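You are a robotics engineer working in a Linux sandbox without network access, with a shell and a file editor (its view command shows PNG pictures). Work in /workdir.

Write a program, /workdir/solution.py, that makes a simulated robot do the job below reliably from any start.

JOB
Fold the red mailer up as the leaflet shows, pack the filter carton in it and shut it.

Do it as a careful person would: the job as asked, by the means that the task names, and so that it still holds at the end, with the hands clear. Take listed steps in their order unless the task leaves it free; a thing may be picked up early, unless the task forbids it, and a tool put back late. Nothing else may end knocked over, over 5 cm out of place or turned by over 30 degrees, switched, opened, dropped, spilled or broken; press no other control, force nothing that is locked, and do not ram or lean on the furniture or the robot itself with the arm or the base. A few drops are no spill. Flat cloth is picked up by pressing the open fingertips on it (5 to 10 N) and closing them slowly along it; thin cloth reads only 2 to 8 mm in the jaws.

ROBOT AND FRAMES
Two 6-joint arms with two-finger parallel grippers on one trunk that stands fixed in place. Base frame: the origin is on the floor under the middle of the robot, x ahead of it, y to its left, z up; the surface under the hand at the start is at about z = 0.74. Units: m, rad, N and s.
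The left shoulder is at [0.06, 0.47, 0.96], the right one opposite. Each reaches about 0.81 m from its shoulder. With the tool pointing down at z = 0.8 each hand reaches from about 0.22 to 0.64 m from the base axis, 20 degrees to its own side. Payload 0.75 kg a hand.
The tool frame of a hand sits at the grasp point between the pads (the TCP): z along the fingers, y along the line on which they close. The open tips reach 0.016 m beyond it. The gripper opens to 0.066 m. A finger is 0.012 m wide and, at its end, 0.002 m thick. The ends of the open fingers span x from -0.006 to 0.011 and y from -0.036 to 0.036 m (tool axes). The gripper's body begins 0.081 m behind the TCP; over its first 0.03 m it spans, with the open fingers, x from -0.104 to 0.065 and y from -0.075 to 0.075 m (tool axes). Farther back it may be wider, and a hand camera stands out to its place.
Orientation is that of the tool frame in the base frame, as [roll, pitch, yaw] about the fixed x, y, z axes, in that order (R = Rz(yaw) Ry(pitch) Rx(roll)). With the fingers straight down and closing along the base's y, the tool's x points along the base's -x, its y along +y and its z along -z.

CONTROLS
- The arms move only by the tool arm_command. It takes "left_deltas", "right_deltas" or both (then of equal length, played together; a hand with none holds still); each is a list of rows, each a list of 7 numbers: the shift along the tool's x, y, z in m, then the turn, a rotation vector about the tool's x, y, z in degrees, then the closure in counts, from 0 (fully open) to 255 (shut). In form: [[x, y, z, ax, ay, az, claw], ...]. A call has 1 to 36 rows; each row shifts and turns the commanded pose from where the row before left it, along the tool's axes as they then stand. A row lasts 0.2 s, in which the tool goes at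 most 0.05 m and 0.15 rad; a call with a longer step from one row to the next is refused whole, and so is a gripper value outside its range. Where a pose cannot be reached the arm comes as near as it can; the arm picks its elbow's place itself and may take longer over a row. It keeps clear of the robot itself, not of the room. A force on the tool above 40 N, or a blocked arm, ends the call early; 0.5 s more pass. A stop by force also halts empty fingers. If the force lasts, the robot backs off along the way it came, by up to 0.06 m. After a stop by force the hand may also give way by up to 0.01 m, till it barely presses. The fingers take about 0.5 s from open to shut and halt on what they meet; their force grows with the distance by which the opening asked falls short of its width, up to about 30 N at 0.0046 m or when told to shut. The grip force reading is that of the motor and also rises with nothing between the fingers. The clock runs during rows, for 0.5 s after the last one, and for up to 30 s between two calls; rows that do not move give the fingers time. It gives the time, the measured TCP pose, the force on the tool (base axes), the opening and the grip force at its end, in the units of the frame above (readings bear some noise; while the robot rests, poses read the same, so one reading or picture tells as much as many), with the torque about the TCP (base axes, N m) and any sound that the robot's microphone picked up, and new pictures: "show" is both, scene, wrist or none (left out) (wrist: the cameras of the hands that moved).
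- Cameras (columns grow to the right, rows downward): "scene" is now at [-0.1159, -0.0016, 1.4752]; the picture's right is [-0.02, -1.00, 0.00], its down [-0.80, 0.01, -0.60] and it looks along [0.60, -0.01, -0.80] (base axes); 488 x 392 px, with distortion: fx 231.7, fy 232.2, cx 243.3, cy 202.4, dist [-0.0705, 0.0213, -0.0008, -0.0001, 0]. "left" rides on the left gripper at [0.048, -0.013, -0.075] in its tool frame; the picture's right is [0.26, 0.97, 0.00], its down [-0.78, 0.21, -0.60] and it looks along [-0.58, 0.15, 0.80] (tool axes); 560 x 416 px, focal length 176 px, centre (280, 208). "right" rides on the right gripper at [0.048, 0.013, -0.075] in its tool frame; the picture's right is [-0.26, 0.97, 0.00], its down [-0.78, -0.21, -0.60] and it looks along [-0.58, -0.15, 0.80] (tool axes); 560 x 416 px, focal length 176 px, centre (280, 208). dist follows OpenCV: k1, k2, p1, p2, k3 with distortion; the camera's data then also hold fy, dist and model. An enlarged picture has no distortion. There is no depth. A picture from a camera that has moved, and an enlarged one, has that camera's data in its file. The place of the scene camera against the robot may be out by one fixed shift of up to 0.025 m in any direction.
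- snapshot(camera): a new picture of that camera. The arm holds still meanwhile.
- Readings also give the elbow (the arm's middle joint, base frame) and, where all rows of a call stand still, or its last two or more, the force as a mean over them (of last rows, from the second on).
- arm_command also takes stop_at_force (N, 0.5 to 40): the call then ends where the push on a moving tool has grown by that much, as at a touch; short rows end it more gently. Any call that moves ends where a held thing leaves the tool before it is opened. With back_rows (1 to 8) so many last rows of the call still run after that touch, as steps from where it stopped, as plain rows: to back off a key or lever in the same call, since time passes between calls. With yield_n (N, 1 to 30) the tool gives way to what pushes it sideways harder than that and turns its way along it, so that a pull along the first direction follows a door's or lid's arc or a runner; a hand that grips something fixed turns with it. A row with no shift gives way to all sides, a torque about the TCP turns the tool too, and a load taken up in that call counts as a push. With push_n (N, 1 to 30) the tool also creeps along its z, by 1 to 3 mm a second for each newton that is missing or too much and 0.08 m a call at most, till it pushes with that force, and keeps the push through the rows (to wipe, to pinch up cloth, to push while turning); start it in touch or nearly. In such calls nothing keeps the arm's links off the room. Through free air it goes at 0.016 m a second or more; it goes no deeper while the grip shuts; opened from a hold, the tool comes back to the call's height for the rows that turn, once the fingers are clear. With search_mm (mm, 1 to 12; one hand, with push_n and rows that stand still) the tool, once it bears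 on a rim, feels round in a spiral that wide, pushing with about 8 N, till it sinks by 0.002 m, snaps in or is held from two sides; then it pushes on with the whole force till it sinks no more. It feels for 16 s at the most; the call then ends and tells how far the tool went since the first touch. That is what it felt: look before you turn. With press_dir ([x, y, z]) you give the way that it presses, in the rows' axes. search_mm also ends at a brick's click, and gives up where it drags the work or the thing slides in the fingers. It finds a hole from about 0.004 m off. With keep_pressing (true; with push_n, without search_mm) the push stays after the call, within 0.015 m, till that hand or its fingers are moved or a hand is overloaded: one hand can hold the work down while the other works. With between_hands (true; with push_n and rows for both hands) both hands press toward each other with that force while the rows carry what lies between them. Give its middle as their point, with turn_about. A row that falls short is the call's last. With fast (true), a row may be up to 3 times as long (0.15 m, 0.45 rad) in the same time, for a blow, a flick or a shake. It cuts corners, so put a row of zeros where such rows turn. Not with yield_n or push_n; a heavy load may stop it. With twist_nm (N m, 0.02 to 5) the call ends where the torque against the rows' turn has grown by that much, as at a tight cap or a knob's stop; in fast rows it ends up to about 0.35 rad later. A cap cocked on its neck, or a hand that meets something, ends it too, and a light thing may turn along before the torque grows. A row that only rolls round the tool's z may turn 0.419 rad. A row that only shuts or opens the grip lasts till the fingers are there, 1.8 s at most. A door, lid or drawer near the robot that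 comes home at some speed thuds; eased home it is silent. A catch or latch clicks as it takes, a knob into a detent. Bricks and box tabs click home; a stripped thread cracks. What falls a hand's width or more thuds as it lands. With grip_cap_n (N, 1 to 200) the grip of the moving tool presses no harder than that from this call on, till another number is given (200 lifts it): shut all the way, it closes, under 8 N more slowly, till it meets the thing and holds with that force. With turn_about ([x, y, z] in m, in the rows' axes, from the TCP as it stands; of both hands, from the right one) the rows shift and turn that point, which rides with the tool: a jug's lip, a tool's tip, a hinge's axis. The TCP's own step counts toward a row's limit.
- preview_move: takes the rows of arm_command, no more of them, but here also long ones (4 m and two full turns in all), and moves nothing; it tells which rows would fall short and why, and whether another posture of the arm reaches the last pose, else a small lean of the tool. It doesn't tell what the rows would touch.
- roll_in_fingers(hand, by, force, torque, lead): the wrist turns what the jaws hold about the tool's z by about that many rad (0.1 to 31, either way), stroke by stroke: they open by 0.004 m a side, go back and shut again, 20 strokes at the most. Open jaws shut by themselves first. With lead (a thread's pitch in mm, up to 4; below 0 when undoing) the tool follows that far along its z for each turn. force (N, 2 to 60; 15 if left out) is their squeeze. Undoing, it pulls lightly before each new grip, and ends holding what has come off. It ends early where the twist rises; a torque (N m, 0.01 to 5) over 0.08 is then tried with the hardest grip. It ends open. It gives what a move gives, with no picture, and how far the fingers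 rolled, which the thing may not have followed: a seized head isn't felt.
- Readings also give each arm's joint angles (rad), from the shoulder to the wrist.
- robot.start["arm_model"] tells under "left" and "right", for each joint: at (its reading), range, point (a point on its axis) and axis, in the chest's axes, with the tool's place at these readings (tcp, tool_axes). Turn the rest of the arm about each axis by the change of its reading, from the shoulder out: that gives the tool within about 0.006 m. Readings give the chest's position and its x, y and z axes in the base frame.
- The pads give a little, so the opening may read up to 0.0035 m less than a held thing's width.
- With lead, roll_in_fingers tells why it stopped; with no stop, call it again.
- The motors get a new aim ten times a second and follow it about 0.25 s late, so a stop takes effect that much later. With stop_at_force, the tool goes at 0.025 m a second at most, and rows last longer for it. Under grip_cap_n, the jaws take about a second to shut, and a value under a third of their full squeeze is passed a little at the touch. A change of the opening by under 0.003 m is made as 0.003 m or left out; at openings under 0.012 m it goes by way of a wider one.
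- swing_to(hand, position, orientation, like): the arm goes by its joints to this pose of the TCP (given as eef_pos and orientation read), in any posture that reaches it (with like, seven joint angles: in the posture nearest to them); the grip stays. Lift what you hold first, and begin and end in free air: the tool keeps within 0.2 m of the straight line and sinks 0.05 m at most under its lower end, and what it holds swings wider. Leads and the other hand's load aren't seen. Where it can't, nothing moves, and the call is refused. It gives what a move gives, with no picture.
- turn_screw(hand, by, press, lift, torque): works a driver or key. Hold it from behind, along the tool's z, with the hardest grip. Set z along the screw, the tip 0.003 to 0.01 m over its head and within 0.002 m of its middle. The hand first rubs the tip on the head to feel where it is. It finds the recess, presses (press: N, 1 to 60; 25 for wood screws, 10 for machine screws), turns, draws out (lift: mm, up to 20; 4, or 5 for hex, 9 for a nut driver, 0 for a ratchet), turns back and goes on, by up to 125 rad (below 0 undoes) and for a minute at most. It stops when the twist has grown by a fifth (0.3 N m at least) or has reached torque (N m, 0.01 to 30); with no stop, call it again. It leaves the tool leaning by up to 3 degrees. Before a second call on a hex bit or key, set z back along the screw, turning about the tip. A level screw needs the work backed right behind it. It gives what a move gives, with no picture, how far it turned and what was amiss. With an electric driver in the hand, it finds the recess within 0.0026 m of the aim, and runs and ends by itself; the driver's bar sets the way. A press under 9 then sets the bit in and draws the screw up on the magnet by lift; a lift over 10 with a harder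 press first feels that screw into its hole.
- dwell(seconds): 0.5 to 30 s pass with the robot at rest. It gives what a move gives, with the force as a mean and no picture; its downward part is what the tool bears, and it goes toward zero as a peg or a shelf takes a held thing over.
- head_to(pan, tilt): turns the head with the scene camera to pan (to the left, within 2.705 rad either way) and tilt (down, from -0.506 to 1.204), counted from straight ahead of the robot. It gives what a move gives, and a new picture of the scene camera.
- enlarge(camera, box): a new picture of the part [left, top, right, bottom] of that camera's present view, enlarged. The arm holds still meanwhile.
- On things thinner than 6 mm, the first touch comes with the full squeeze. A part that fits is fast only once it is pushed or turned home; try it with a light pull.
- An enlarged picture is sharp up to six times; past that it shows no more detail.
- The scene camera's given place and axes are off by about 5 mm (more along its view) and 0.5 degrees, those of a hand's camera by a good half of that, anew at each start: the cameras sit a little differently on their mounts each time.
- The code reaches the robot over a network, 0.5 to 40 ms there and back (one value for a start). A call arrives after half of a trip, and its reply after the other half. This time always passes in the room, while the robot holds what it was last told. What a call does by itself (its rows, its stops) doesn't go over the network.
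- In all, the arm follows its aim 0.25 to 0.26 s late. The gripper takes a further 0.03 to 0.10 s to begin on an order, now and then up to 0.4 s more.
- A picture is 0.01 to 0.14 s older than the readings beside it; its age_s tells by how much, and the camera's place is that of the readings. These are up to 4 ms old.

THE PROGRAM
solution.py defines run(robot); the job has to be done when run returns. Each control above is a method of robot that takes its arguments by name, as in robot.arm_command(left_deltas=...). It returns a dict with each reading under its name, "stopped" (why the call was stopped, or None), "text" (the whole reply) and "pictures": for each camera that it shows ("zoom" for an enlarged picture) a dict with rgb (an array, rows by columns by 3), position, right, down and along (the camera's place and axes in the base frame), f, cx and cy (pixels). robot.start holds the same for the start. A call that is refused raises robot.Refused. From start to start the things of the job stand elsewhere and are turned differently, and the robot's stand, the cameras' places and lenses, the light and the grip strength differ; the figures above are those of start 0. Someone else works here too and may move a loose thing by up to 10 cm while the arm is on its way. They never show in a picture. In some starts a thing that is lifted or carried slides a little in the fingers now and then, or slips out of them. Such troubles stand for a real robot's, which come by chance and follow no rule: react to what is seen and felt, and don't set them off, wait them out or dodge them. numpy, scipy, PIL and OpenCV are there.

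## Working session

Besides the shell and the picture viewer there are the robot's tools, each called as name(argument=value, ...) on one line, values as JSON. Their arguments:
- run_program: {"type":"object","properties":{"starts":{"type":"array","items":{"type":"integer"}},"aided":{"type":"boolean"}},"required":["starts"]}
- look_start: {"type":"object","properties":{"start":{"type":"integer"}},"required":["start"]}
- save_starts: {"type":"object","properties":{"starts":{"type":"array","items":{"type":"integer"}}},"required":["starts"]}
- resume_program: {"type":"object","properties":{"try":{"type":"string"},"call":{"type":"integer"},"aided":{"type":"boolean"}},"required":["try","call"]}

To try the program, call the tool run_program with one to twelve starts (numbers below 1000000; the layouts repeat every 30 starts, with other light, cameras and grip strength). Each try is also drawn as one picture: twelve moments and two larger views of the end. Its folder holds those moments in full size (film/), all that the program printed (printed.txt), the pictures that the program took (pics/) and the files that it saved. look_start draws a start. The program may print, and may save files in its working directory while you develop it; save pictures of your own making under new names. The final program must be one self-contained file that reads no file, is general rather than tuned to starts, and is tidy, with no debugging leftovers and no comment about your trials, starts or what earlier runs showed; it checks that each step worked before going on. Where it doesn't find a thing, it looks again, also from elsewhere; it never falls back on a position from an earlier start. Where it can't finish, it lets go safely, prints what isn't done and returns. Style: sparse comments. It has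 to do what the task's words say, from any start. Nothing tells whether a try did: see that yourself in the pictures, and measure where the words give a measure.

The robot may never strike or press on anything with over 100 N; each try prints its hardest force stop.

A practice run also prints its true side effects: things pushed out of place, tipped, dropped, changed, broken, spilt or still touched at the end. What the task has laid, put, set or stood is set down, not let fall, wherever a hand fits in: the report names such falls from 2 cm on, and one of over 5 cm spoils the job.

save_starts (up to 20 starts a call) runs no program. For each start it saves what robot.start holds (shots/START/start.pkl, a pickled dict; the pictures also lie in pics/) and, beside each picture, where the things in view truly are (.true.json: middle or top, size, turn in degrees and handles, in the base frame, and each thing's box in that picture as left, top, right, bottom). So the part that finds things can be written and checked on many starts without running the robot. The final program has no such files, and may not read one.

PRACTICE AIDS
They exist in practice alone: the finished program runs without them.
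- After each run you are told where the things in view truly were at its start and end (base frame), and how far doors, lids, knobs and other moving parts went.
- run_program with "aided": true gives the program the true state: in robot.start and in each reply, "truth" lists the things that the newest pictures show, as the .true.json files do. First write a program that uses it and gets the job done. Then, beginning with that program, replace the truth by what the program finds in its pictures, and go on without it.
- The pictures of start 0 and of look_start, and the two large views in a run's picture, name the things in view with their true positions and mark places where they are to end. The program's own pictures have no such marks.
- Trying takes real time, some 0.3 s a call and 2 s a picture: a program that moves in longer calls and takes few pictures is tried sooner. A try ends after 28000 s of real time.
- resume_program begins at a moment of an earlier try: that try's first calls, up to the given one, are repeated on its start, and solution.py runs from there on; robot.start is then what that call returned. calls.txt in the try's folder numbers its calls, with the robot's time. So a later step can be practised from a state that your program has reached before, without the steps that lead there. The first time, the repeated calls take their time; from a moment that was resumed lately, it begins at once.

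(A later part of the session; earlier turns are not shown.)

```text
truly, at the end (base frame, m): red mailer middle [0.396, 0.01, 0.741], turned -89.0 degrees; filter carton middle [0.404, 0.014, 0.757], turned 1.0 degrees; red mailer inside top [0.4, 0.01, 0.743], turned -89.0 degrees; red mailer left wall top middle [0.394, 0.095, 0.795], turned to 84.2 degrees (shut 90.0, open 0.0); red mailer left front ear middle [0.365, 0.094, 0.767], turned to 89.4 degrees (shut 90.0, open 0.0); red mailer left outer wall middle [0.394, 0.098, 0.768], turned to 89.5 degrees (shut 90.0, open 0.0); red mailer right wall top middle [0.399, -0.075, 0.795], turned to 82.5 degrees (shut 90.0, open 0.0); red mailer left inner wall middle [0.394, 0.091, 0.769], turned to 95.0 degrees (shut 90.0, open 0.0); red mailer left lid wing middle [0.395, 0.087, 0.773], turned to 89.1 degrees (shut 90.0, open 0.0); red mailer right front ear middle [0.369, -0.076, 0.767], turned to 89.4 degrees (shut 90.0, open 0.0); red mailer left back ear middle [0.423, 0.096, 0.766], turned to 89.4 degrees (shut 90.0, open 0.0); red mailer right outer wall middle [0.399, -0.079, 0.768], turned to 89.5 degrees (shut 90.0, open 0.0); red mailer right inner wall middle [0.398, -0.072, 0.77], turned to 96.7 degrees (shut 90.0, open 0.0); red mailer right lid wing middle [0.399, -0.067, 0.773], turned to 90.0 degrees (shut 90.0, open 0.0); red mailer right back ear middle [0.427, -0.074, 0.766], turned to 89.4 degrees (shut 90.0, open 0.0); hair towel middle [0.426, 0.526, 0.763], its own corners [[0.406, 0.517, 0.745], [0.532, 0.429, 0.748], [0.517, 0.61, 0.745], [0.315, 0.662, 0.745]], 33% lying open
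truly, parts that move: red mailer left outer wall turns from 90 (shut) to 0 (open) degrees: -0 at the start, -0 to 90.2 on the way, 89.5 at the end; red mailer left wall top turns from 90 (shut) to 0 (open) degrees: -0 at the start, -0 to 95.6 on the way, 84.2 at the end; red mailer left inner wall turns from 90 (shut) to 0 (open) degrees: -0 at the start, -0 to 108.8 on the way, 95 at the end; red mailer left front ear turns from 90 (shut) to 0 (open) degrees: -0 at the start, -12.4 to 146.2 on the way, 89.4 at the end; red mailer left back ear turns from 90 (shut) to 0 (open) degrees: 0 at the start, -18.5 to 148.7 on the way, 89.4 at the end; red mailer right inner wall turns from 90 (shut) to 0 (open) degrees: -0 at the start, -0 to 108.2 on the way, 96.7 at the end; red mailer right wall top turns from 90 (shut) to 0 (open) degrees: -0 at the start, -0 to 98.4 on the way, 82.5 at the end; red mailer right back ear turns from 90 (shut) to 0 (open) degrees: 0 at the start, -18.5 to 142 on the way, 89.4 at the end
The mailer is folded, packed and shut.

start 143: the program ran to its end; ended at 973 s after 403 calls; force stops 0; side effects: none; picture: runs/082_start143/film.png
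truly, at the start (base frame, m): red mailer middle [0.382, -0.058, 0.741], turned -128.0 degrees; filter carton middle [0.345, -0.266, 0.754], turned -50.0 degrees; red mailer inside top [0.385, -0.06, 0.743], turned -128.0 degrees; red mailer right inner wall middle [0.275, -0.195, 0.741], turned to 0.0 degrees (shut 90.0, open 0.0); red mailer right back ear middle [0.377, -0.189, 0.741], turned to 0.0 degrees (shut 90.0, open 0.0); red mailer right wall top middle [0.293, -0.172, 0.741], turned to -0.0 degrees (shut 90.0, open 0.0); red mailer front wall middle [0.32, -0.01, 0.741], turned to 0.0 degrees (shut 90.0, open 0.0); red mailer right outer wall middle [0.311, -0.149, 0.741], turned to -0.0 degrees (shut 90.0, open 0.0); red mailer right lid wing middle [0.445, -0.229, 0.741], turned to 0.0 degrees (shut 90.0, open 0.0); red mailer right front ear middle [0.255, -0.095, 0.741], turned to -0.0 degrees (shut 90.0, open 0.0); red mailer left front ear middle [0.387, 0.074, 0.741], turned to -0.0 degrees (shut 90.0, open 0.0); red mailer left outer wall middle [0.452, 0.033, 0.741], turned to -0.0 degrees (shut 90.0, open 0.0); red mailer back wall middle [0.443, -0.106, 0.741], turned to -0.0 degrees (shut 90.0, open 0.0); red mailer lid middle [0.504, -0.152, 0.741], turned to -0.0 degrees (shut 90.0, open 0.0); red mailer left wall top middle [0.47, 0.057, 0.741], turned to -0.0 degrees (shut 90.0, open 0.0); red mailer left inner wall middle [0.488, 0.08, 0.741], turned to -0.0 degrees (shut 90.0, open 0.0)
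truly, at the end (base frame, m): red mailer middle [0.397, 0.002, 0.741], turned -90.0 degrees; filter carton middle [0.403, 0.004, 0.757], turned 0.0 degrees; red mailer inside top [0.401, 0.002, 0.743], turned -90.0 degrees; red mailer left wall top middle [0.396, 0.087, 0.795], turned to 83.0 degrees (shut 90.0, open 0.0); red mailer left front ear middle [0.367, 0.087, 0.767], turned to 89.4 degrees (shut 90.0, open 0.0); red mailer right wall top middle [0.397, -0.083, 0.795], turned to 84.4 degrees (shut 90.0, open 0.0); red mailer left outer wall middle [0.396, 0.091, 0.768], turned to 89.5 degrees (shut 90.0, open 0.0); red mailer left inner wall middle [0.396, 0.083, 0.77], turned to 96.2 degrees (shut 90.0, open 0.0); red mailer right front ear middle [0.368, -0.083, 0.767], turned to 89.4 degrees (shut 90.0, open 0.0); red mailer left lid wing middle [0.397, 0.079, 0.773], turned to 89.3 degrees (shut 90.0, open 0.0); red mailer right outer wall middle [0.397, -0.087, 0.768], turned to 89.5 degrees (shut 90.0, open 0.0); red mailer right inner wall middle [0.397, -0.079, 0.769], turned to 94.8 degrees (shut 90.0, open 0.0); red mailer left back ear middle [0.425, 0.087, 0.766], turned to 89.4 degrees (shut 90.0, open 0.0); red mailer right lid wing middle [0.398, -0.075, 0.773], turned to 88.8 degrees (shut 90.0, open 0.0); red mailer right back ear middle [0.426, -0.083, 0.766], turned to 89.4 degrees (shut 90.0, open 0.0); hair towel middle [0.426, 0.526, 0.763], its own corners [[0.406, 0.517, 0.745], [0.532, 0.429, 0.748], [0.517, 0.61, 0.745], [0.315, 0.662, 0.745]], 33% lying open
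truly, parts that move: red mailer right inner wall turns from 90 (shut) to 0 (open) degrees: 0 at the start, 0 to 108.5 on the way, 94.8 at the end; red mailer right back ear turns from 90 (shut) to 0 (open) degrees: 0 at the start, -19.6 to 137.7 on the way, 89.4 at the end; red mailer right wall top turns from 90 (shut) to 0 (open) degrees: -0 at the start, -0.1 to 98.2 on the way, 84.4 at the end; red mailer front wall turns from 90 (shut) to 0 (open) degrees: 0 at the start, 0 to 139.8 on the way, 89.3 at the end; red mailer right outer wall turns from 90 (shut) to 0 (open) degrees: -0 at the start, -0.1 to 90.4 on the way, 89.5 at the end; red mailer right lid wing turns from 90 (shut) to 0 (open) degrees: 0 at the start, -3.2 to 145.5 on the way, 88.8 at the end; red mailer right front ear turns from 90 (shut) to 0 (open) degrees: -0 at the start, -10.6 to 140.2 on the way, 89.4 at the end; red mailer left front ear turns from 90 (shut) to 0 (open) degrees: -0 at the start, -10.6 to 148.5 on the way, 89.4 at the end
The mailer is folded, packed and shut.
```

```bash
cd /workdir && ls && cmp solution.py clean_v8.py && echo same && wc -l src/*.py && ls runs/082_start132 && cat runs/082_start132/printed.txt && tail -30 runs/082_start132/calls.txt
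```

```text
build.py
clean_v4.py
clean_v6.py
clean_v7.py
clean_v8.py
dev
geo.py
pics
runs
shots
solution.py
src
src_v1
src_v2
src_v3
src_v4
src_v5
src_v6
src_v7
src_v8
start0
x.sh
same
  108 src/a_base.py
  260 src/b_arm.py
  118 src/c_model.py
  334 src/d_vision.py
  214 src/e_bench.py
  151 src/g_hands.py
  241 src/h_walls.py
  241 src/i_lid.py
  140 src/j_job.py
 1807 total
calls.txt
film
film.png
pics
printed.txt
solution.py
Broke off trying to pack the carton: the carton was moved
Gave up: the carton was not found. Not done: pack the carton, fold the lid's flaps in, shut the lid.
272 667.4 s arm_command
273 668.1 s arm_command
274 669.5 s arm_command
275 670.2 s arm_command
276 671.3 s arm_command
277 672.2 s arm_command
278 674.0 s arm_command
279 674.7 s arm_command
280 675.4 s arm_command
281 676.1 s arm_command
282 676.9 s arm_command
283 678.8 s arm_command
284 686.6 s arm_command
285 688.3 s arm_command
286 688.3 s enlarge
287 690.1 s enlarge
288 690.3 s enlarge
289 690.6 s enlarge
290 690.8 s enlarge
291 697.1 s arm_command
292 697.1 s enlarge
293 699.1 s arm_command
294 705.3 s arm_command
295 705.3 s enlarge
296 707.7 s enlarge
297 707.9 s enlarge
298 708.2 s enlarge
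299 708.3 s enlarge
300 711.0 s arm_command
301 712.7 s arm_command
```

```bash
cd /workdir && cat src/d_vision.py
```

```text
# ---------------------------------------------------------------- pictures

class View:
    """A picture without distortion, and the camera that took it."""

    def __init__(self, picture, pose=None):
        self.rgb = cv2.GaussianBlur(picture["rgb"].astype(np.float32), (0, 0), 0.7)
        self.red = self.rgb[..., 0] - 1.25 * self.rgb[..., 1]
        self.f, self.centre = picture["f"], vec(picture["cx"], picture["cy"]) - 0.5
        R = Rotation.from_matrix(np.column_stack([picture[k] for k in ("right", "down", "along")])).as_matrix()
        self.told = Pose(1000 * vec(*picture["position"]), R)
        self.pose = pose or self.told

    def pixels(self, local):
        return self.centre + self.f * local[..., :2] / np.maximum(local[..., 2:], 1.0)

    def project(self, points):
        return self.pixels(self.pose.inv()(points))

    def covers(self, points):
        uv = self.project(points)
        return np.all((uv > 0) & (uv < self.red.shape[::-1]))

    @staticmethod
    def sample(image, uv):
        return ndimage.map_coordinates(image, [uv[..., 1], uv[..., 0]], order=1, cval=np.nan)

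    def colours(self, points):
        uv = self.project(points).astype(np.float32)
        return cv2.remap(self.rgb, uv[..., 0], uv[..., 1], cv2.INTER_LINEAR)

    def from_above(self, xs, ys, z):
        return self.colours(np.stack([*np.meshgrid(xs, ys), np.full((len(ys), len(xs)), z)], -1))

    def steps(self, image, uv, normals, reach):
        """How much an image falls at each half pixel along the normals, and how bright it is to either side."""
        line = uv[:, None] + np.arange(-reach - 3, reach + 3.1, 0.5)[:, None] * normals[:, None]
        values, light = self.sample(image, line), np.nan_to_num(self.sample(self.rgb[..., 0], line))
        return np.nan_to_num(values[:, 5:-7] - values[:, 7:-5]), light[:, :-12], light[:, 12:]

    @cached_property
    def evidence(self):
        """From 1 for red card to -1 for anything else that is bright; 0 where the black robot is in the way."""
        r, g = self.rgb[..., 0], self.rgb[..., 1]
        red = (r > 1.75 * g) & (r > 20)
        if not red.any():
            return np.zeros(red.shape, np.float32)
        hue = g / np.maximum(r, 1)
        return np.clip((1.55 - hue / np.median(hue[red])) / 0.3, -1, 1) * (red | (r > 0.55 * np.median(r[red])))

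    @cached_property
    def bench(self):
        """The colour of the wood."""
        wood = self.rgb[(self.rgb[..., 0] < 1.6 * self.rgb[..., 1]) & (self.rgb[..., 2] < 0.85 * self.rgb[..., 1])]
        return np.median(wood[wood[:, 0] > 0.6 * np.percentile(wood[:, 0], 90)], axis=0) if len(wood) else np.ones(3)

    def white(self, rgb):
        r, g, b = np.moveaxis(rgb / self.bench, -1, 0)
        return (b > 1.2 * r) & (g > 0.5)

    def carton_edges(self, uv, normals, reach):
        r, g, b = (self.rgb / self.bench).transpose(2, 0, 1)
        return self.steps(80 * np.maximum(b - r, 1.5 * (r - g)), uv, normals, reach)[0]

    def card_edges(self, uv, normals, reach):
        fall, inside, outside = self.steps(self.red, uv, normals, reach)
        return fall * (outside > 0.7 * inside)  # a black finger in front of the card makes no edge

    def fold_edges(self, uv, normals, reach):
        return self.steps(self.red, uv, normals, reach)[0]

    def finger_edges(self, uv, normals, reach):
        return self.steps(-self.rgb[..., 0], uv, normals, reach)[0]


def outward_normals(uv):
    along = uv[:, 1] - uv[:, 0]
    normals = np.c_[along[:, 1], -along[:, 0]]
    normals /= np.maximum(np.linalg.norm(normals, axis=1, keepdims=True), 1e-9)
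    return normals * np.where(((uv[:, 2] - uv[:, 0]) * normals).sum(1) < 0, -1, 1)[:, None]


def strongest(profiles, reach):
    """The offset in pixels and the height of each profile's peak."""
    i, k = np.arange(len(profiles)), np.clip(profiles.argmax(1), 1, profiles.shape[1] - 2)
    a, b, c = profiles[i, k - 1], profiles[i, k], profiles[i, k + 1]
    return 0.5 * (k + np.clip(0.5 * (a - c) / np.minimum(a - 2 * b + c, -1e-6), -1, 1)) - reach, b


Fit = namedtuple("Fit", "x hits information")


def fit_edges(view, edges, model, spread, reaches, start=None):
    """Finds the x for which model(x), rim points in the camera's frame, lies on the picture's edges."""
    spread = np.asarray(spread, float)
    x = np.zeros(len(spread)) if start is None else np.array(start, float)
    for reach in reaches:
        local = model(x)
        uv = view.pixels(local)
        normals = outward_normals(uv)
        offset, height = strongest(edges(uv[:, 0], normals, reach), reach)
        seen = (height > max(4.0, 0.25 * np.percentile(height, 90))) & (local[:, 0, 2] > 20)
        J = np.stack([((view.pixels(model(x + d)[:, 0]) - uv[:, 0]) * normals).sum(1) / d.sum()
                      for d in np.diag(spread * 1e-3)], 1)
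        step, scale = np.zeros(len(x)), max(reach / 6, 0.5)
        for _ in range(8):
            weight = seen / (1 + ((offset - J @ step) / scale) ** 2) / scale**2
            information = J.T @ (J * weight[:, None])
            step = np.linalg.solve(information + np.diag(spread**-2), J.T @ (weight * offset) - x / spread**2)
        x = x + step
    return Fit(x, seen & (np.abs(offset - J @ step) < 1.0), information)


def wood_or_red(rgb):
    """1 for red card, -1 for the bench and other bright things, 0 for what is dark or unseen."""
    r, g = rgb[..., 0], rgb[..., 1]
    red = (r > 1.75 * g) & (r > 30)
    bright = ~red & (r > 0.7 * np.median(r[red])) if red.any() else ~red
    return red.astype(np.float32) - bright


def shadow(angles, pose, eye, origin, cell, size):
    """The mailer's outline as it is seen from the eye against the bench."""
    mask = np.zeros((size, size), np.uint8)
    for name, frame in placed(angles).items():
        corners = (pose @ frame)(np.c_[PANELS[name].corners, np.zeros(len(PANELS[name].corners))])
        flat = eye + (corners - eye) * ((TABLE - eye[2]) / (corners[:, 2:] - eye[2]))
        cv2.fillPoly(mask, [np.round(((flat[:, :2] - origin) / cell + size // 2) * 8).astype(np.int32)], 1, shift=3)
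    return mask


def search_mailer(view, angles, around, yaws, reach):
    """The pose on the bench at which the mailer's outline covers the red best, and how well."""
    cell, size = 3.0, 201
    half = size // 2 + int(reach / cell)
    ticks = np.arange(-half, half + 1) * cell
    ground = wood_or_red(view.from_above(around[0] + ticks, around[1] + ticks, TABLE))
    best = (-np.inf, None)
    for yaw in yaws:
        mask = shadow(angles, on_table(*around[:2], yaw), view.pose.p, around[:2], cell, size)
        border = cv2.dilate(mask, np.ones((9, 9), np.uint8)) - mask
        scores = cv2.matchTemplate(ground, mask.astype(np.float32) - border, cv2.TM_CCORR)
        _, score, _, at = cv2.minMaxLoc(scores)
        shift = (vec(*at) - int(reach / cell)) * cell
        best = max(best, (score / mask.sum(), on_table(*(around[:2] + shift), yaw)), key=lambda b: b[0])
    return best


def camera_from_blank(view, mailer, spread, reaches):
    """The camera's pose from the outline of the flat blank."""
    local = (view.pose.inv() @ mailer)(FLAT_RIM)
    fit = fit_edges(view, view.card_edges, lambda x: small_pose(x).inv()(local), spread, reaches)
    return view.pose @ small_pose(fit.x), fit


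def blank_from_camera(view, mailer, reaches):
    def model(x):
        return (view.pose.inv() @ mailer @ Pose((x[0], x[1], 0), about(EZ, x[2])))(FLAT_RIM)

    fit = fit_edges(view, view.card_edges, model, (20, 20, 10), reaches)
    return mailer @ Pose((*fit.x[:2], 0), about(EZ, fit.x[2])), fit


def fit_arm(arm, shots, mailer, mount):
    """Fits the arm's stand, its joint offsets and its camera's mount to pictures of the flat blank."""
    spread = np.r_[[15] * 3, np.radians([0.7] * 3), np.radians([1, 1, 1, 3, 3, 3]), [5] * 3, np.radians([1] * 3)]
    floor = np.diag(np.r_[[0.3] * 3, np.radians([0.06] * 3)] ** 2)

    def adopt(x):
        arm.stand = Pose(mailer.p) @ small_pose(x[:6]) @ Pose(-mailer.p)
        arm.offsets, arm.lens = x[6:12], mount @ small_pose(x[12:])

    def misses(x):
        adopt(x)
        return np.concatenate([w @ ((arm.flange(q) @ arm.lens).inv() @ seen).twist() for q, seen, w in found]
                              + [x / spread])

    x, found = np.zeros(18), []
    wide, narrow = (30, 30, 20, 20, 12, 8, 5, 3, 3), (12, 8, 5, 3, 3)
    for reaches in (wide, wide, narrow):
        adopt(x)
        found = []
        for q, view in shots:
            view.pose = arm.flange(q) @ arm.lens
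            seen, fit = camera_from_blank(view, mailer, np.r_[[15] * 3, np.radians([5] * 3)], reaches)
            if fit.hits.sum() > 100:
                cover = 4 * np.linalg.inv(fit.information + 1e-6 * np.eye(6)) + floor
                found.append((q, seen, np.linalg.cholesky(np.linalg.inv(cover)).T))
        if len(found) < 3:
            return False
        x = least_squares(misses, x, x_scale=spread, loss="soft_l1", max_nfev=25).x
    left_over = np.linalg.norm(misses(x)[:-18].reshape(-1, 6), axis=1)
    arm.quality = np.round(left_over, 1)
    return np.sum(left_over < 7) >= 6


def fit_fingers(arm, views, mount):
    """Finds the fingertips against the hand's camera."""
    view = views[0]
    view.rgb = np.median([v.rgb for v in views], axis=0)
    local, points = mount.inv(), finger_rim()
    fit = fit_edges(view, view.finger_edges, lambda x: local(points + x), [4] * 3, (12, 12, 8, 5, 3, 3))
    arm.hand = arm.lens @ local @ Pose(fit.x) @ TIP
    return fit.hits.mean() > 0.7


def render(view, pose, angles):
    """Where a camera would see the mailer's red faces, and the mailer's inverse depth, at twice the picture's size."""
    red, near = np.zeros((2, *(2 * n for n in view.red.shape)), np.float32)
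    for name, frame in placed(angles).items():
        local = view.pose.inv() @ pose @ frame
        for corners, normal, cut in FACETS[name]:
            corners, normal = local(corners), local.R @ normal
            uv = 2 * view.pixels(corners) + 0.5
            low, high = (np.clip(e, 0, red.shape[::-1]).astype(int) for e in (uv.min(0), uv.max(0) + 2))
            if normal @ corners[0] > -1 or np.any(high <= low):
                continue
            mask = cv2.fillPoly(np.zeros((high - low)[::-1], np.uint8), [np.int32((uv - low) * 16)], 1, shift=4)
            x, y = ((np.arange(low[k], high[k]) / 2 - 0.25 - view.centre[k]) / view.f for k in (0, 1))
            depth = (normal[0] * x + normal[1] * y[:, None] + normal[2]) / (normal @ corners[0])
            depth = np.minimum(depth, 1 / corners[:, 2].min())
            window = np.s_[low[1]:high[1], low[0]:high[0]]
            front = (mask > 0) & (depth > near[window])
            near[window][front], red[window][front] = depth[front], not cut
    return red, near


def visible_rims(view, pose, angles):
    """For each panel, the rim points at which the camera sees the red end, turned away from the red."""
    red, near = render(view, pose, angles)
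    found = {}
    for name, frame in placed(angles).items():
        local, points = view.pose.inv() @ pose @ frame, RIMS[name].copy()
        across = np.cross(points[:, 1] - points[:, 0], points[:, 0] - local.inv().p)
        across /= np.linalg.norm(across, axis=1, keepdims=True)
        points[:, 2] = points[:, 0] + across
        seen = local(points)
        uv = view.pixels(seen)
        line = uv[:, None, 0] + vec(-2.5, -1.2, 0, 1.2, 2.5)[:, None] * outward_normals(uv)[:, None]
        colour = view.sample(red, 2 * line + 0.5)
        step = colour[:, 1] - colour[:, 3]
        points[step < 0, 2] -= 2 * across[step < 0]
        in_front = view.sample(near, 2 * line[:, 2] + 0.5) < 1 / (seen[:, 0, 2] - 4)
        broad = np.where(step > 0, colour[:, 0], colour[:, 4]) > 0.8
        in_sight = np.abs(view.sample(view.evidence, line[:, ::4])).sum(1) > 0
        found[name] = points[in_front & broad & in_sight & (np.abs(step) > 0.8)]
    return found, red


def agreement(view, pose, angles):
    """How well the mailer's faces and edges explain the picture."""
    rims, red = visible_rims(view, pose, angles)
    uv = view.project(np.concatenate([(pose @ frame)(rims[name]) for name, frame in placed(angles).items()]))
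    heights = view.fold_edges(uv[:, 0], outward_normals(uv), 1).max(1, initial=0)
    edges = np.minimum(8 * heights / max(view.red[::4, ::4].max(), 1), 1) - 0.5
    return edges.sum() + 0.15 * (cv2.resize(red, None, fx=0.5, fy=0.5) * view.evidence).sum()


Sight = namedtuple("Sight", "score pose angles hits")


def best_of(sights):
    return max(sights, key=lambda sight: sight.score)


def fit_mailer(view, pose, angles, loose, reaches):
    """Fits the mailer's pose to a picture, and by a few degrees its loose creases."""
    def state(x):
        bent = {name: angles[name] + by for name, by in zip(loose, x[3:])}
        return pose @ Pose((x[0], x[1], 0), about(EZ, x[2])), {**angles, **bent}

    def model(x):
        there, bent = state(x)
        local = view.pose.inv() @ there
        return np.concatenate([(local @ frame)(rims[name]) for name, frame in placed(bent).items()])

    x = np.zeros(3 + len(loose))
    for reach in reaches:
        rims, _ = visible_rims(view, *state(x))
        if sum(map(len, rims.values())) < 30:
            return Sight(-np.inf, pose, angles, 0.0)
        x, hits, _ = fit_edges(view, view.fold_edges, model, [10, 10, 5] + [1.5] * len(loose), (reach,), x)
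    return Sight(agreement(view, *state(x)), *state(x), hits.mean())


def scan_crease(view, sight, crease, loose):
    """Tries a crease at all of its angles."""
    options = [{**sight.angles, crease: angle} for angle in np.arange(-6, 125, 3.0)]
    scores = np.array([agreement(view, sight.pose, angles) for angles in options])
    peaks = [k for k in np.argsort(-scores) if scores[k] == scores[max(k - 2, 0):k + 3].max()]
    return best_of([sight] + [fit_mailer(view, sight.pose, options[k], loose, (4, 3, 2)) for k in peaks[:3]])


def search_carton(view, around, reach, bottom=TABLE):
    """The pose at which the white carton with its red band fits best, and how well."""
    cell, half = 2.5, 38
    ticks = np.arange(-half - int(reach / cell), half + int(reach / cell) + 1) * cell
    rgb = view.from_above(around[0] + ticks, around[1] + ticks, bottom + CARTON[2])
    red = rgb[..., 0] > 1.6 * rgb[..., 1]
    lit = red | (rgb[..., 1] > 0.5 * view.bench[1])
    white, red = (np.float32(lit * (2.0 * it - 1)) for it in (view.white(rgb), red))
    cells = np.stack(np.meshgrid(*[np.arange(-half, half + 1) * cell] * 2), -1)
    foot = (view.pose.p - around)[:2] * CARTON[2] / (view.pose.p[2] - bottom)
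    out_of_reach = around[0] + ticks[half:-half] > 625
    best = (-np.inf, None)
    for yaw in np.arange(0, 360, 6):
        layers = np.array([(cells - foot * part) @ about(EZ, yaw)[:2, :2] for part in np.linspace(0, 1, 6)])
        beyond = (np.abs(layers) - CARTON[:2] / 2).max(-1)
        band, outside = (beyond[0] < 0) & (layers[0, ..., 1] > CARTON[1] / 2 - 17), beyond.min(0)
        masks = ((outside < 0) & ~band, band, (outside > 0) & (outside < 10))
        body, band, ring = (np.float32(mask / mask.sum()) for mask in masks)
        scores = cv2.matchTemplate(white, body - ring, cv2.TM_CCORR) + cv2.matchTemplate(red, band / 3, cv2.TM_CCORR)
        _, score, _, at = cv2.minMaxLoc(scores - 2 * out_of_reach)
        pose = Pose((*(around[:2] + ticks[half:][list(at)]), bottom), about(EZ, yaw))
        best = max(best, (score, pose), key=lambda found: found[0])
    return best


def fit_carton(view, pose):
    """Fits the carton's outline to a picture. Returns its pose and the share of the outline that was seen."""
    corners = block(*zip(CARTON * (-0.5, -0.5, 0), CARTON * (0.5, 0.5, 1)), step=200)
    ring = corners[cv2.convexHull(np.float32(view.project(pose(corners))), returnPoints=False)[:, 0]]
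    points = np.array([[p, p + unit(b - a), 2 * p - corners.mean(0)] for a, b in zip(ring, np.roll(ring, 1, 0))
                       for p in np.linspace(a, b, int(np.linalg.norm(b - a) / 3))[1:-1]])

    def moved(x):
        return pose @ Pose((x[0], x[1], 0), about(EZ, x[2]))

    fits = [fit_edges(view, view.carton_edges, lambda x: (view.pose.inv() @ moved(x))(points), (4, 4, 4), (8, 5, 3, 3),
                      (0, 0, yaw)) for yaw in (0, -3, 3)]
    fit = max(fits, key=lambda fit: fit.hits.sum())
    return moved(fit.x), fit.hits.mean()
```

```bash
cd /workdir && cat src/e_bench.py && cat src/i_lid.py
```

```text
# ---------------------------------------------------------------- finding things

BENCH_MIDDLE = vec(420, -60, TABLE)
OVER_WALL = block((80, 80), (-35, 40), (60, 68), step=2)[None]


class Bench(Rig):
    """The robot with what it knows of its own errors and of the things in front of it."""

    def __init__(self, robot):
        super().__init__(robot)
        self.scene = self.eye = self.mailer = self.carton = None
        self.angles = dict.fromkeys(CREASES, 0.0)
        self.loose = list(CREASES)  # the creases that nothing holds yet
        self.untouched = False

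    def body(self):
        return surface(self.mailer, self.angles)

    def clearance(self, arm):
        """A function that tells how far the arm at some joints is from the mailer, the other arm and the bench."""
        other = self.other(arm)
        things = [*other.hull(other.goal, other.gap)] + ([self.body()] if self.mailer else [])
        tree = cKDTree(np.concatenate(things))

        def measure(q):
            points = np.concatenate(arm.hull(q, arm.gap))
            beside = (points[:, 0] < 235) | (np.abs(points[:, 1]) > 200)
            height = points[:, 2] - TABLE
            return min(tree.query(points, distance_upper_bound=40)[0].min(), (height - 35 * beside).min(),
                       np.maximum(605 + 0.2 * height - points[:, 0], height - 260).min(), 1000 * arm.margin(q) - 30)

        return measure

    def travel(self, arm, goal, **options):
        """Takes an arm to the given joints, lifting it and turning it aside as far as that is needed."""
        measure = self.clearance(arm)
        enough = min(25.0, measure(arm.goal), measure(goal)) - 3
        best = (-np.inf, None)
        for aside, lift in sorted(np.ndindex(5, 4), key=sum):
            detour = 0.14 * vec(-aside, -lift, 0, 0, 0, 0)
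            route = [arm.goal + detour, goal + detour, goal] if detour.any() else [goal]
            best = max(best, (min(map(measure, between([arm.goal, *route], 0.06))), route), key=lambda b: b[0])
            if best[0] >= enough:
                break
        return self.swing(arm, best[1], **options)

    def park(self, *arms, gap=None):
        for arm in arms:
            rest = arm.joints_for(Pose((300, -arm.sign * 300, TABLE + 200), DOWN))
            arm.gap = arm.gap if gap is None else gap
            if np.abs(rest - arm.goal).max() > 0.01:
                self.travel(arm, rest)

    def zoom(self, centre, radius):
        """An enlarged picture of the scene camera round a point."""
        local = (self.eye or self.scene.told).inv()(centre)
        u, v = self.scene.pixels(local)
        rows, columns = self.scene.red.shape
        half = np.clip(self.scene.f * radius / local[2], rows / 12, rows / 2) * vec(columns / rows, 1)
        middle = np.clip((u, v), half, vec(columns, rows) - half)
        box = [int(round(e)) for e in (*(middle - half), *(middle + half))]
        return View(self.robot.enlarge(camera="scene", box=box)["pictures"]["zoom"], self.eye)

    def find_blank(self):
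        """Finds the flat blank and sets the scene camera right by it."""
        for pan, tilt in ((0.0, 0.98), (0.3, 0.9), (-0.3, 0.9)):
            self.scene = View(self.take(self.robot.head_to(pan=pan, tilt=tilt))["pictures"]["scene"])
            self.eye = None
            middle = vec(400, 0, TABLE)
            score, pose = search_mailer(self.zoom(middle, 380), {}, middle, np.arange(-180, 180, 4), 280)
            if score < 0.6:
                continue
            view = self.zoom(pose((0, 50, 0)), 220)
            pose, _ = blank_from_camera(view, pose, (16, 12, 8, 6))
            eye, fit = camera_from_blank(view, pose, np.r_[[25] * 3, np.radians([1.5] * 3)], (10, 8, 5, 3, 3, 3))
            if fit.hits.mean() > 0.55:
                self.eye, self.mailer = eye, pose
                return
        raise Failure("the flat mailer was not found")

    def blank_has_moved(self):
        view = self.zoom(self.mailer((0, 50, 0)), 220)
        pose, fit = blank_from_camera(view, self.mailer, (5, 3, 3))
        return fit.hits.mean() < 0.4 or np.abs(pose(FLAT_RIM[:, 0]) - self.mailer(FLAT_RIM[:, 0])).max() > 1.0

    def calibrate(self, arm):
        """Looks at the blank from several postures to learn where the fingertips truly are."""
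        target = self.mailer((0, 30, 0))
        home = np.degrees(np.arctan2(*(arm.shoulder - target)[1::-1]))
        shots = []
        for side, lean, distance, roll in ((0, 20, 150, 1.6), (45, 35, 130, 1.0), (55, 15, 110, 0.3),
                                           (10, 5, 120, -0.6), (-10, 30, 140, -1.5), (-55, 20, 110, -0.9),
                                           (-50, 40, 150, 0.0), (-20, 45, 160, 0.9), (0, 25, 100, 0.1)):
            for ease in (0, 8, 16):
                heading = home - arm.sign * side
                back = vec(sin(lean + ease) * cos(heading), sin(lean + ease) * sin(heading), cos(lean + ease))
                q = arm.joints_for(Pose(target + distance * back, axes(-back, EY)))
                q[5] = roll
                if arm.margin(q) > 0.12:
                    reply = self.travel(arm, q, show="wrist")
                    view = View(reply["pictures"][arm.name])
                    mount = arm.tcp.inv() @ view.told
                    shots.append((arm.q, view))
                    break
        self.park(arm)
        return fit_arm(arm, shots, self.mailer, mount) and fit_fingers(arm, [view for _, view in shots], mount)

    def get_bearings(self):
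        self.park(*self.arms, gap=OPEN)
        self.find_blank()
        self.note_found()
        for arm in self.arms:
            for _ in range(3):
                good = self.calibrate(arm)
                self.note_calibration(arm, good)
                if self.blank_has_moved():
                    self.look()
                elif good:
                    break
            else:
                raise Failure(f"the {arm.name} hand could not be measured against the mailer")

    def views(self, centre, radius):
        """Pictures of a place: from the head, then a wider one with the arms aside, then from each hand."""
        yield self.zoom(centre, radius)
        self.park(*self.arms)
        yield self.zoom(centre, radius + 130)
        for arm in self.arms:
            back = unit(unit((arm.shoulder - centre) * (1, 1, 0)) + 1.2 * EZ)
            q = arm.joints_for(Pose(centre + 260 * back, axes(-back, EY)))
            if arm.lens and arm.margin(q) > 0.1:
                picture = self.travel(arm, q, show="wrist")["pictures"][arm.name]
                view = View(picture, arm.flange(arm.q) @ arm.lens)
                self.park(arm)
                yield view

    def framing(self, points):
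        """The middle and the radius of a picture that shows all of the points."""
        local = self.eye.inv()(points)
        low, high = local.min(0), local.max(0)
        return self.eye((low + high) / 2), max((high - low)[:2] / (2.4, 2)) + 35

    def locate(self, view, angles):
        """The mailer with these creases, where it should be or wherever it fits better."""
        _, pose = search_mailer(view, angles, self.mailer.p, self.mailer.yaw + np.arange(-50, 51, 5), 130)
        _, pose = search_mailer(view, angles, pose.p, pose.yaw + np.arange(-4, 5, 2), 30)
        return best_of(fit_mailer(view, guess, angles, (), (8, 5, 3)) for guess in (self.mailer, pose))

    def study(self, view, guesses, creases):
        sight = best_of(self.locate(view, angles) for angles in guesses)
        sight = fit_mailer(view, sight.pose, sight.angles, self.loose, (5, 3, 2))
        for crease in creases:
            sight = scan_crease(view, sight, crease, self.loose)
        self.note_sight(sight)
        return sight

    def look(self, creases=(), before=None):
        """Finds where the mailer is now, and how far the given creases are folded."""
        guesses = [self.angles] + ([before] if before else [])
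        for view in self.views(*self.framing(self.body())):
            sight = self.study(view, guesses, creases)
            points = surface(sight.pose, sight.angles)
            if not view.covers(points):
                sight = self.study(self.zoom(*self.framing(points)), guesses, creases)
            if sight.hits > 0.72:
                self.mailer, self.angles, self.untouched = sight.pose, sight.angles, True
                return
            guesses, creases = [*guesses, sight.angles], [*creases, *(c for c in self.loose if c not in creases)]
        raise Failure("the mailer was lost from sight")

    def watch_mailer(self):
        """A last look before the hands touch the mailer."""
        view = self.zoom(*self.framing(self.body()))
        sight = self.locate(view, self.angles)
        shift = np.linalg.norm((sight.pose @ self.mailer.inv())(self.body()) - self.body(), axis=1).max()
        if shift > 5 and sight.hits > 0.6 and sight.score > agreement(view, self.mailer, self.angles) + 50:
            self.mailer = sight.pose
            raise Stopped("the mailer was moved")

    def find_carton(self):
        """Finds the carton on the bench."""
        centre, reach = (self.carton.p, 130) if self.carton else (BENCH_MIDDLE - 150 * EY, 220)
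        for view in self.views(centre, reach + 40):
            score, pose = search_carton(view, centre, reach)
            if score > 1.3:
                close = self.zoom(pose.p, 125)
                score, pose = search_carton(close, pose.p, 15)
                pose, hits = fit_carton(close, pose)
                self.note_carton(pose, score, hits)
                if score > 1.4 and hits > 0.25:
                    self.carton = pose
                    return
            centre, reach = BENCH_MIDDLE, 330
        raise Failure("the carton was not found")

    def watch_carton(self):
        """A last look before the fingers go down beside the carton."""
        pose, hits = fit_carton(self.zoom(self.carton.p, 125), self.carton)
        self.note_carton(pose, 0, hits)
        if hits < 0.25 or np.linalg.norm(pose.p - self.carton.p) > 6:
            raise Stopped("the carton was moved")

    def carton_at_mailer(self):
        """Whether the carton is in the mailer, and the sides on whose walls it has caught."""
        view = self.zoom(self.mailer((0, 20, 30)), 150)
        score, pose = search_carton(view, self.mailer.p, 60, TABLE + CARD)
        inside = self.mailer.inv() @ pose
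        caught = [side for side in (-1, 1)
                  if view.white(view.colours(self.mailer(OVER_WALL * (side, 1, 1)))).mean() > 0.1]
        self.note("carton in the box %.2f %s %.0f %s" % (score, inside.p, inside.yaw, caught))
        return score > 1.4 and np.all(np.abs(inside.p[:2]) < (50, 32)) and abs(cos(inside.yaw)) < 0.55, caught


# ---------------------------------------------------------------- packing and shutting

CARTON_PLACE, LID_PLACE = on_table(525, -275, 90), on_table(399, 13, -90)
GRASP = vec(0, 0, 15)  # where the fingertips hold the carton


class Packer(Folder):
    def grip_carton(self, take):
        arm = self.right
        self.reach({arm: take}, OPEN, back=45, up=0, watch=self.watch_carton)
        self.move({arm: [Way(take, 0)] * 6}, grip_cap_n=25)
        self.note("took", arm)
        self.carrying = take
        self.check_hold()
        self.move({arm: [Way(take.moved(EZ * 15))]}, 60, free=True)

    def take_carton(self, target):
        """Lifts the carton a little and turns it, clear of the mailer. Returns the hand's pose for the target."""
        arm, options = self.right, []
        measure = self.clearance(arm)
        turning = vec(np.clip(self.carton.p[0], 380, 440), -265, TABLE + GRASP[2] + 18)
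        for half, camera in product((0, 180), (90, 270)):
            grip = Pose(GRASP, leaning(0, 0, camera))
            take, put = self.carton @ Pose(R=about(EZ, half)) @ grip, target @ grip
            first, last = arm.joints_for(take), arm.joints_for(put)
            turned = arm.joints_for(Pose(turning, put.R), last)
            margins = [arm.margin(first), min(arm.margin(turned), arm.margin(last))]
            room = [measure(arm.joints_for(pose.moved(EZ * 30))) / 30 for pose in (take, put) if pose.p[1] < -110]
            score = sum(min(value, 0.4) for value in margins + room) - 5 * (min(margins) < 0.1)
            options.append((score - 0.03 * abs(first[5] - last[5]), take, put, turned))
        self.note("grips %s" % np.round([100 * o[0] for o in options]))
        _, take, put, turned = max(options, key=lambda option: option[0])
        self.grip_carton(take)
        # The wrist rolls the way round that its range allows.
        drawn = np.r_[arm.joints_for(Pose(turning, take.R))[:5], arm.goal[5]]
        path = [Way(Pose(turning, arm.flange(q).R @ arm.hand.R)) for q in (drawn, *between([drawn, turned], 0.8))]
        self.move({arm: path}, 120, free=True)
        self.check_hold()
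        return put

    def carton_awkward(self):
        return self.carton.p[0] > CARTON_PLACE.p[0] + 10 or self.carton.p[2] > TABLE + CARD

    def fetch_carton(self):
        """Brings a carton that lies far out, or on the mailer's walls, to where it can be taken from straight above."""
        arm, shift = self.right, CARTON_PLACE.p - 20 * EX - self.carton.p
        measure = self.clearance(arm)

        def ease(grip):
            first = arm.joints_for(grip.moved(EZ * 35))
            last = arm.joints_for(grip.moved(EZ * 35 + shift), first)
            return min(12, *(min(measure(q), 100 * arm.margin(q), 100 * (q[4] - 0.2)) for q in (first, last)))

        take = max((Pose(self.carton(GRASP), about(EY, -8) @ self.carton.R @ leaning(90, tilt, camera))
                    for tilt, camera in product((0, -15, 15, -28, 28), (90, 270))), key=ease)
        self.grip_carton(take)
        self.move({arm: [Way(take.moved(shift * (1, 1, 0) + EZ * 15))]}, 120, free=True)
        self.carton = self.carton.moved(shift)
        self.put_carton(take.moved(shift), OPEN, 68)

    def check_hold(self):
        if abs(self.right.width - CARTON[0]) > 5:
            raise Stopped("the carton is not between the fingers")

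    def put_carton(self, put, gap, lift):
        arm = self.right
        self.check_hold()
        self.move({arm: [Way(put.moved(-put.R[:, 2] * 10))]}, 60, free=True)
        self.move({arm: [Way(put, None, -2 * EZ)]}, 25)
        self.note("down", arm)
        self.carrying = None
        self.move({arm: [Way(put, gap), Way(put), Way(put), Way(put), Way(put.moved(-put.R[:, 2] * lift))]}, 60,
                  grip_cap_n=200)

    def carton_in_the_way(self):
        x, y, _ = self.carton(block(*zip(CARTON * -0.5, CARTON * 0.5))).T
        return np.any((y > -215) | (np.abs(x - TRAY_PLACE.p[0] + 17) < 60) & (y > -300))

    def set_carton_aside(self):
        if np.linalg.norm(self.body() - CARTON_PLACE.p, axis=1).min() < 75:
            self.bring(self.mailer.moved((TURNING_PLACE - self.mailer(BLANK_MIDDLE)) * (1, 1, 0)), 30)
            self.find_carton()
        if self.carton_awkward():
            return self.fetch_carton()
        put = self.take_carton(CARTON_PLACE)
        self.move({self.right: [Way(put.moved(EZ * 15))]}, 120, free=True)
        self.carton = CARTON_PLACE
        self.put_carton(put, OPEN, 68)

    def pack(self, tilt=14.0):
        """Puts the carton in, leaning the hand away from the upright lid."""
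        arm = self.right
        if np.linalg.norm((self.body() - self.carton.p)[:, :2], axis=1).min() < 90:
            self.bring(on_table(390, 80, -90), 20)
            self.find_carton()
            return self.set_carton_aside()
        if self.carton_awkward():
            return self.fetch_carton()
        edge = self.mailer @ Pose((0, -19, CARD), about(EX, tilt))
        put = self.take_carton(edge @ Pose((0, CARTON[0] / 2, 0), about(EZ, 90)))
        # High up, the hand keeps to the front, where it passes the tuck flap.
        over, entering = (put.moved(-put.R[:, 2] * back - self.direction(EY * ahead))
                          for back, ahead in ((80, 18), (48, 9)))
        beside = over.moved(self.direction(EX * 165))
        self.move({arm: [Way(Pose((*beside.p[:2], TABLE + 35), put.R)), Way(beside), Way(over)]}, 120, free=True)
        self.note("over", arm)
        self.watch_mailer()
        self.check_hold()
        self.move({arm: [Way(entering)]}, 60, free=True)
        self.note("entering", arm)
        self.put_carton(put, 57, 30)
        self.move({arm: [Way(entering), Way(over), Way(over.moved(self.direction(vec(60, -5, 15))))]}, free=True)

    def lift_carton_off(self):
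        """Takes the carton from the top of the walls. Returns False if it doesn't lie level there."""
        view = self.zoom(self.mailer((0, 0, WALL)), 170)
        score, pose = search_carton(view, self.mailer.p, 110, TABLE + WALL + CARD)
        pose, hits = fit_carton(view, pose)
        self.note_carton(pose, score, hits)
        if score < 1.85 or hits < 0.45:
            return False
        self.carton = pose
        self.fetch_carton()
        return True

    def nudge_carton(self, side):
        """Pushes the carton off a side wall on which its end has come to rest."""
        arm, R = self.arm_at(side), leaning(0, 46, -70)
        self.grasp_front(-side, 50, 30, 25)
        self.reach({arm: self.at((135, 5, 74), R, side)}, 0)
        self.move({arm: [Way(self.at(point, R, side)) for point in ((95, 5, 68), (64, 5, 62))]}, 30)
        self.note("nudged", arm)
        self.leave(arm)
        self.release(self.arm_at(-side))

    def hold_carton(self, side):
        """The hand of one side presses the carton, and so the mailer, down."""
        pose = self.at((10, -3, CARD + CARTON[2]), leaning(-85, 28, -90), side)
        self.press({self.arm_at(side): pose}, 0, 12, back=60, up=10)

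    def fold_tuck(self, peak, side=1):
        """Takes the tuck flap by its side and rolls it over toward the front."""
        arm = self.arm_at(side)
        grip = mirrored(Pose((54, 204.3 + 22, 0), axes(vec(-cos(15), -sin(15), 0), -EZ)), side)

        def way(angle, gap=0):
            return Way(self.mailer @ placed({**self.angles, "tuck": angle})["tuck"] @ grip, gap)

        start = self.angles["tuck"]
        self.reach({arm: way(start).pose}, 40, back=50, up=0)
        self.move({arm: [way(start)] * 5}, grip_cap_n=200)
        self.note("tuck held", arm)
        for angles in np.array_split(np.linspace(start, peak, 12), 3):
            self.move({arm: [way(angle) for angle in angles]}, 90)
            self.note("tuck", arm)
        self.move({arm: [way(angle) for angle in np.linspace(peak, peak - 52, 5)]}, 90)
        self.note("tuck back", arm)
        self.release(arm, 30, 50)
        self.angles["tuck"] = 56.0

    def fold_wing(self, side, peak, radius=33.0, height=108.0):
        """Sweeps a wing of the upright lid in."""
        arm = self.arm_at(side)

        def arc(angle):
            lid = np.interp(angle, (0, 30, 70, 140), (0, 10, 5, -8))
            hinge = vec(77, HALF_Y + 1 - (height - WALL) * sin(lid), height)
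            azimuth = np.interp(angle, (0, 140), (10, -22))
            R = leaning(azimuth, np.interp(angle, (0, 140), (55, 58)), azimuth - 90)
            along, normal = vec(cos(angle), -sin(angle), 0), vec(sin(angle), cos(angle), 0)
            tip = hinge + along * radius + normal * (CARD / 2 + 5 * abs(R[:, 0] @ normal) + 2 * abs(R[:, 1] @ normal))
            return Way(self.at(tip, R, side), 0, self.direction(-0.04 * sprung(max(angle, 0)) * normal, side))

        self.reach({arm: arc(-25).pose}, 0, back=40, up=0)
        self.set_crease(arm, arc, -10, peak)
        self.angles["wing", side] = 88.0
        self.leave(arm, back=50, up=0)

    def leave_carton(self, side):
        arm = self.arm_at(side)
        here = self.planned(arm)
        self.move({arm: [Way(here.moved(self.direction(vec(*shift), side)))
                         for shift in ((0, 0, 0), (0, -3, 6), (3, -32, 55), (40, -50, 80))]}, free=True)

    def backstop(self):
        """A pose at which the left hand keeps the mailer from sliding away under the lid."""
        poses = [self.at((-10, 57, 36), leaning(azimuth, 54, 245)) for azimuth in (153, 158, 163, 168)]
        return max(poses, key=lambda pose: min(self.left.margin(self.left.joints_for(pose)), 0.1))

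    def on_lid(self, lid, tuck, ahead, aside, gap, force, off=0.0):
        """One fingertip on the tuck flap and the other on the lid, or without a tuck angle only the latter."""
        across = vec(0, cos(ahead), sin(ahead))
        frames = placed({**self.angles, "lid": lid, "tuck": tuck or 0})
        if tuck:
            middle = frames["tuck"]((0, 204.3 + 32.5, -CARD / 2)) + across * gap / 2
        else:
            middle = frames["lid"]((0, 204.3 - 31, -CARD / 2)) - across * gap / 2
        middle += vec(0, -sin(ahead), cos(ahead)) * (off + 5 * sin(aside))
        return Way(self.at(middle, about(EX, ahead) @ leaning(0, aside, 180)), gap, -force * EZ)

    def follow_lid(self, *stages, squeeze=0.0):
        for stage in stages:
            way = self.on_lid(*stage)
            self.move({self.right: [way._replace(push=way.push + self.direction(squeeze * EY))]}, 40)
            self.note("lid %s" % (stage,), self.right)

    def lead_tuck_in(self):
        """Clamps the corner of lid and tuck flap between the fingertips and lowers the flap behind the front wall."""
        arm, stop, tuck = self.right, self.backstop(), self.angles["tuck"]
        self.reach({self.left: stop.moved(-stop.R[:, 2] * 50)}, 0, back=0, up=20)
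        self.reach({arm: self.on_lid(0, tuck, 0, 31, 44, 0, 10).pose}, 44, back=20, up=0)
        self.follow_lid((2, tuck + 6, 0, 27, 44, 1), (8, 80, 0, 22, 44, 3), (16, 100, 0, 18, 44, 4),
                        (16, 100, 0, 18, 32, 4), (24, 112, 0, 15, 32, 4), (35, 116, 5, 12, 32, 4))
        self.move({self.left: [Way(stop)]}, 60, free=True)
        self.note("stop", self.left)
        entry = ((50, 116, 18, 8, 32, 3), (62, 116, 28, 5, 32, 3), (71, 114, 34, 5, 32, 3))
        for squeeze in (1.0, 2.5, 4.0):
            self.move({self.left: [Way(stop, None, self.direction(-squeeze * EY))]}, 40)
            self.follow_lid(*entry, squeeze=squeeze)
            self.note("stop", self.left)
            if arm.pose.p[2] < self.planned(arm).p[2] + 8:
                self.follow_lid((72, None, 15, 5, 38, 3), (74, None, 5, 5, 60, 3))
                return self.leave(self.left, back=60, up=10)
            self.follow_lid(*entry[1::-1])
        raise Stopped("the tuck flap stands on the front wall")

    def shut_lid(self):
        if self.angles["lid"] < 25:
            self.lead_tuck_in()
        elif self.angles["lid"] > 72:
            self.reach({self.right: self.on_lid(self.angles["lid"], None, 0, 5, 60, 0, 8).pose}, 60)
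        else:
            raise Failure("the lid has sprung open again")
        self.follow_lid((82, None, 2, 5, 60, 3), (93, None, 0, 5, 60, 7))
        self.take(self.robot.dwell(seconds=15))
        self.note("dwelt", self.right)
        self.follow_lid((92, None, 0, 5, 60, 0), (90, None, 0, 5, 60, 0, 25))
        self.angles.update(lid=91.0, tuck=88.0)
        self.leave(self.right)
```

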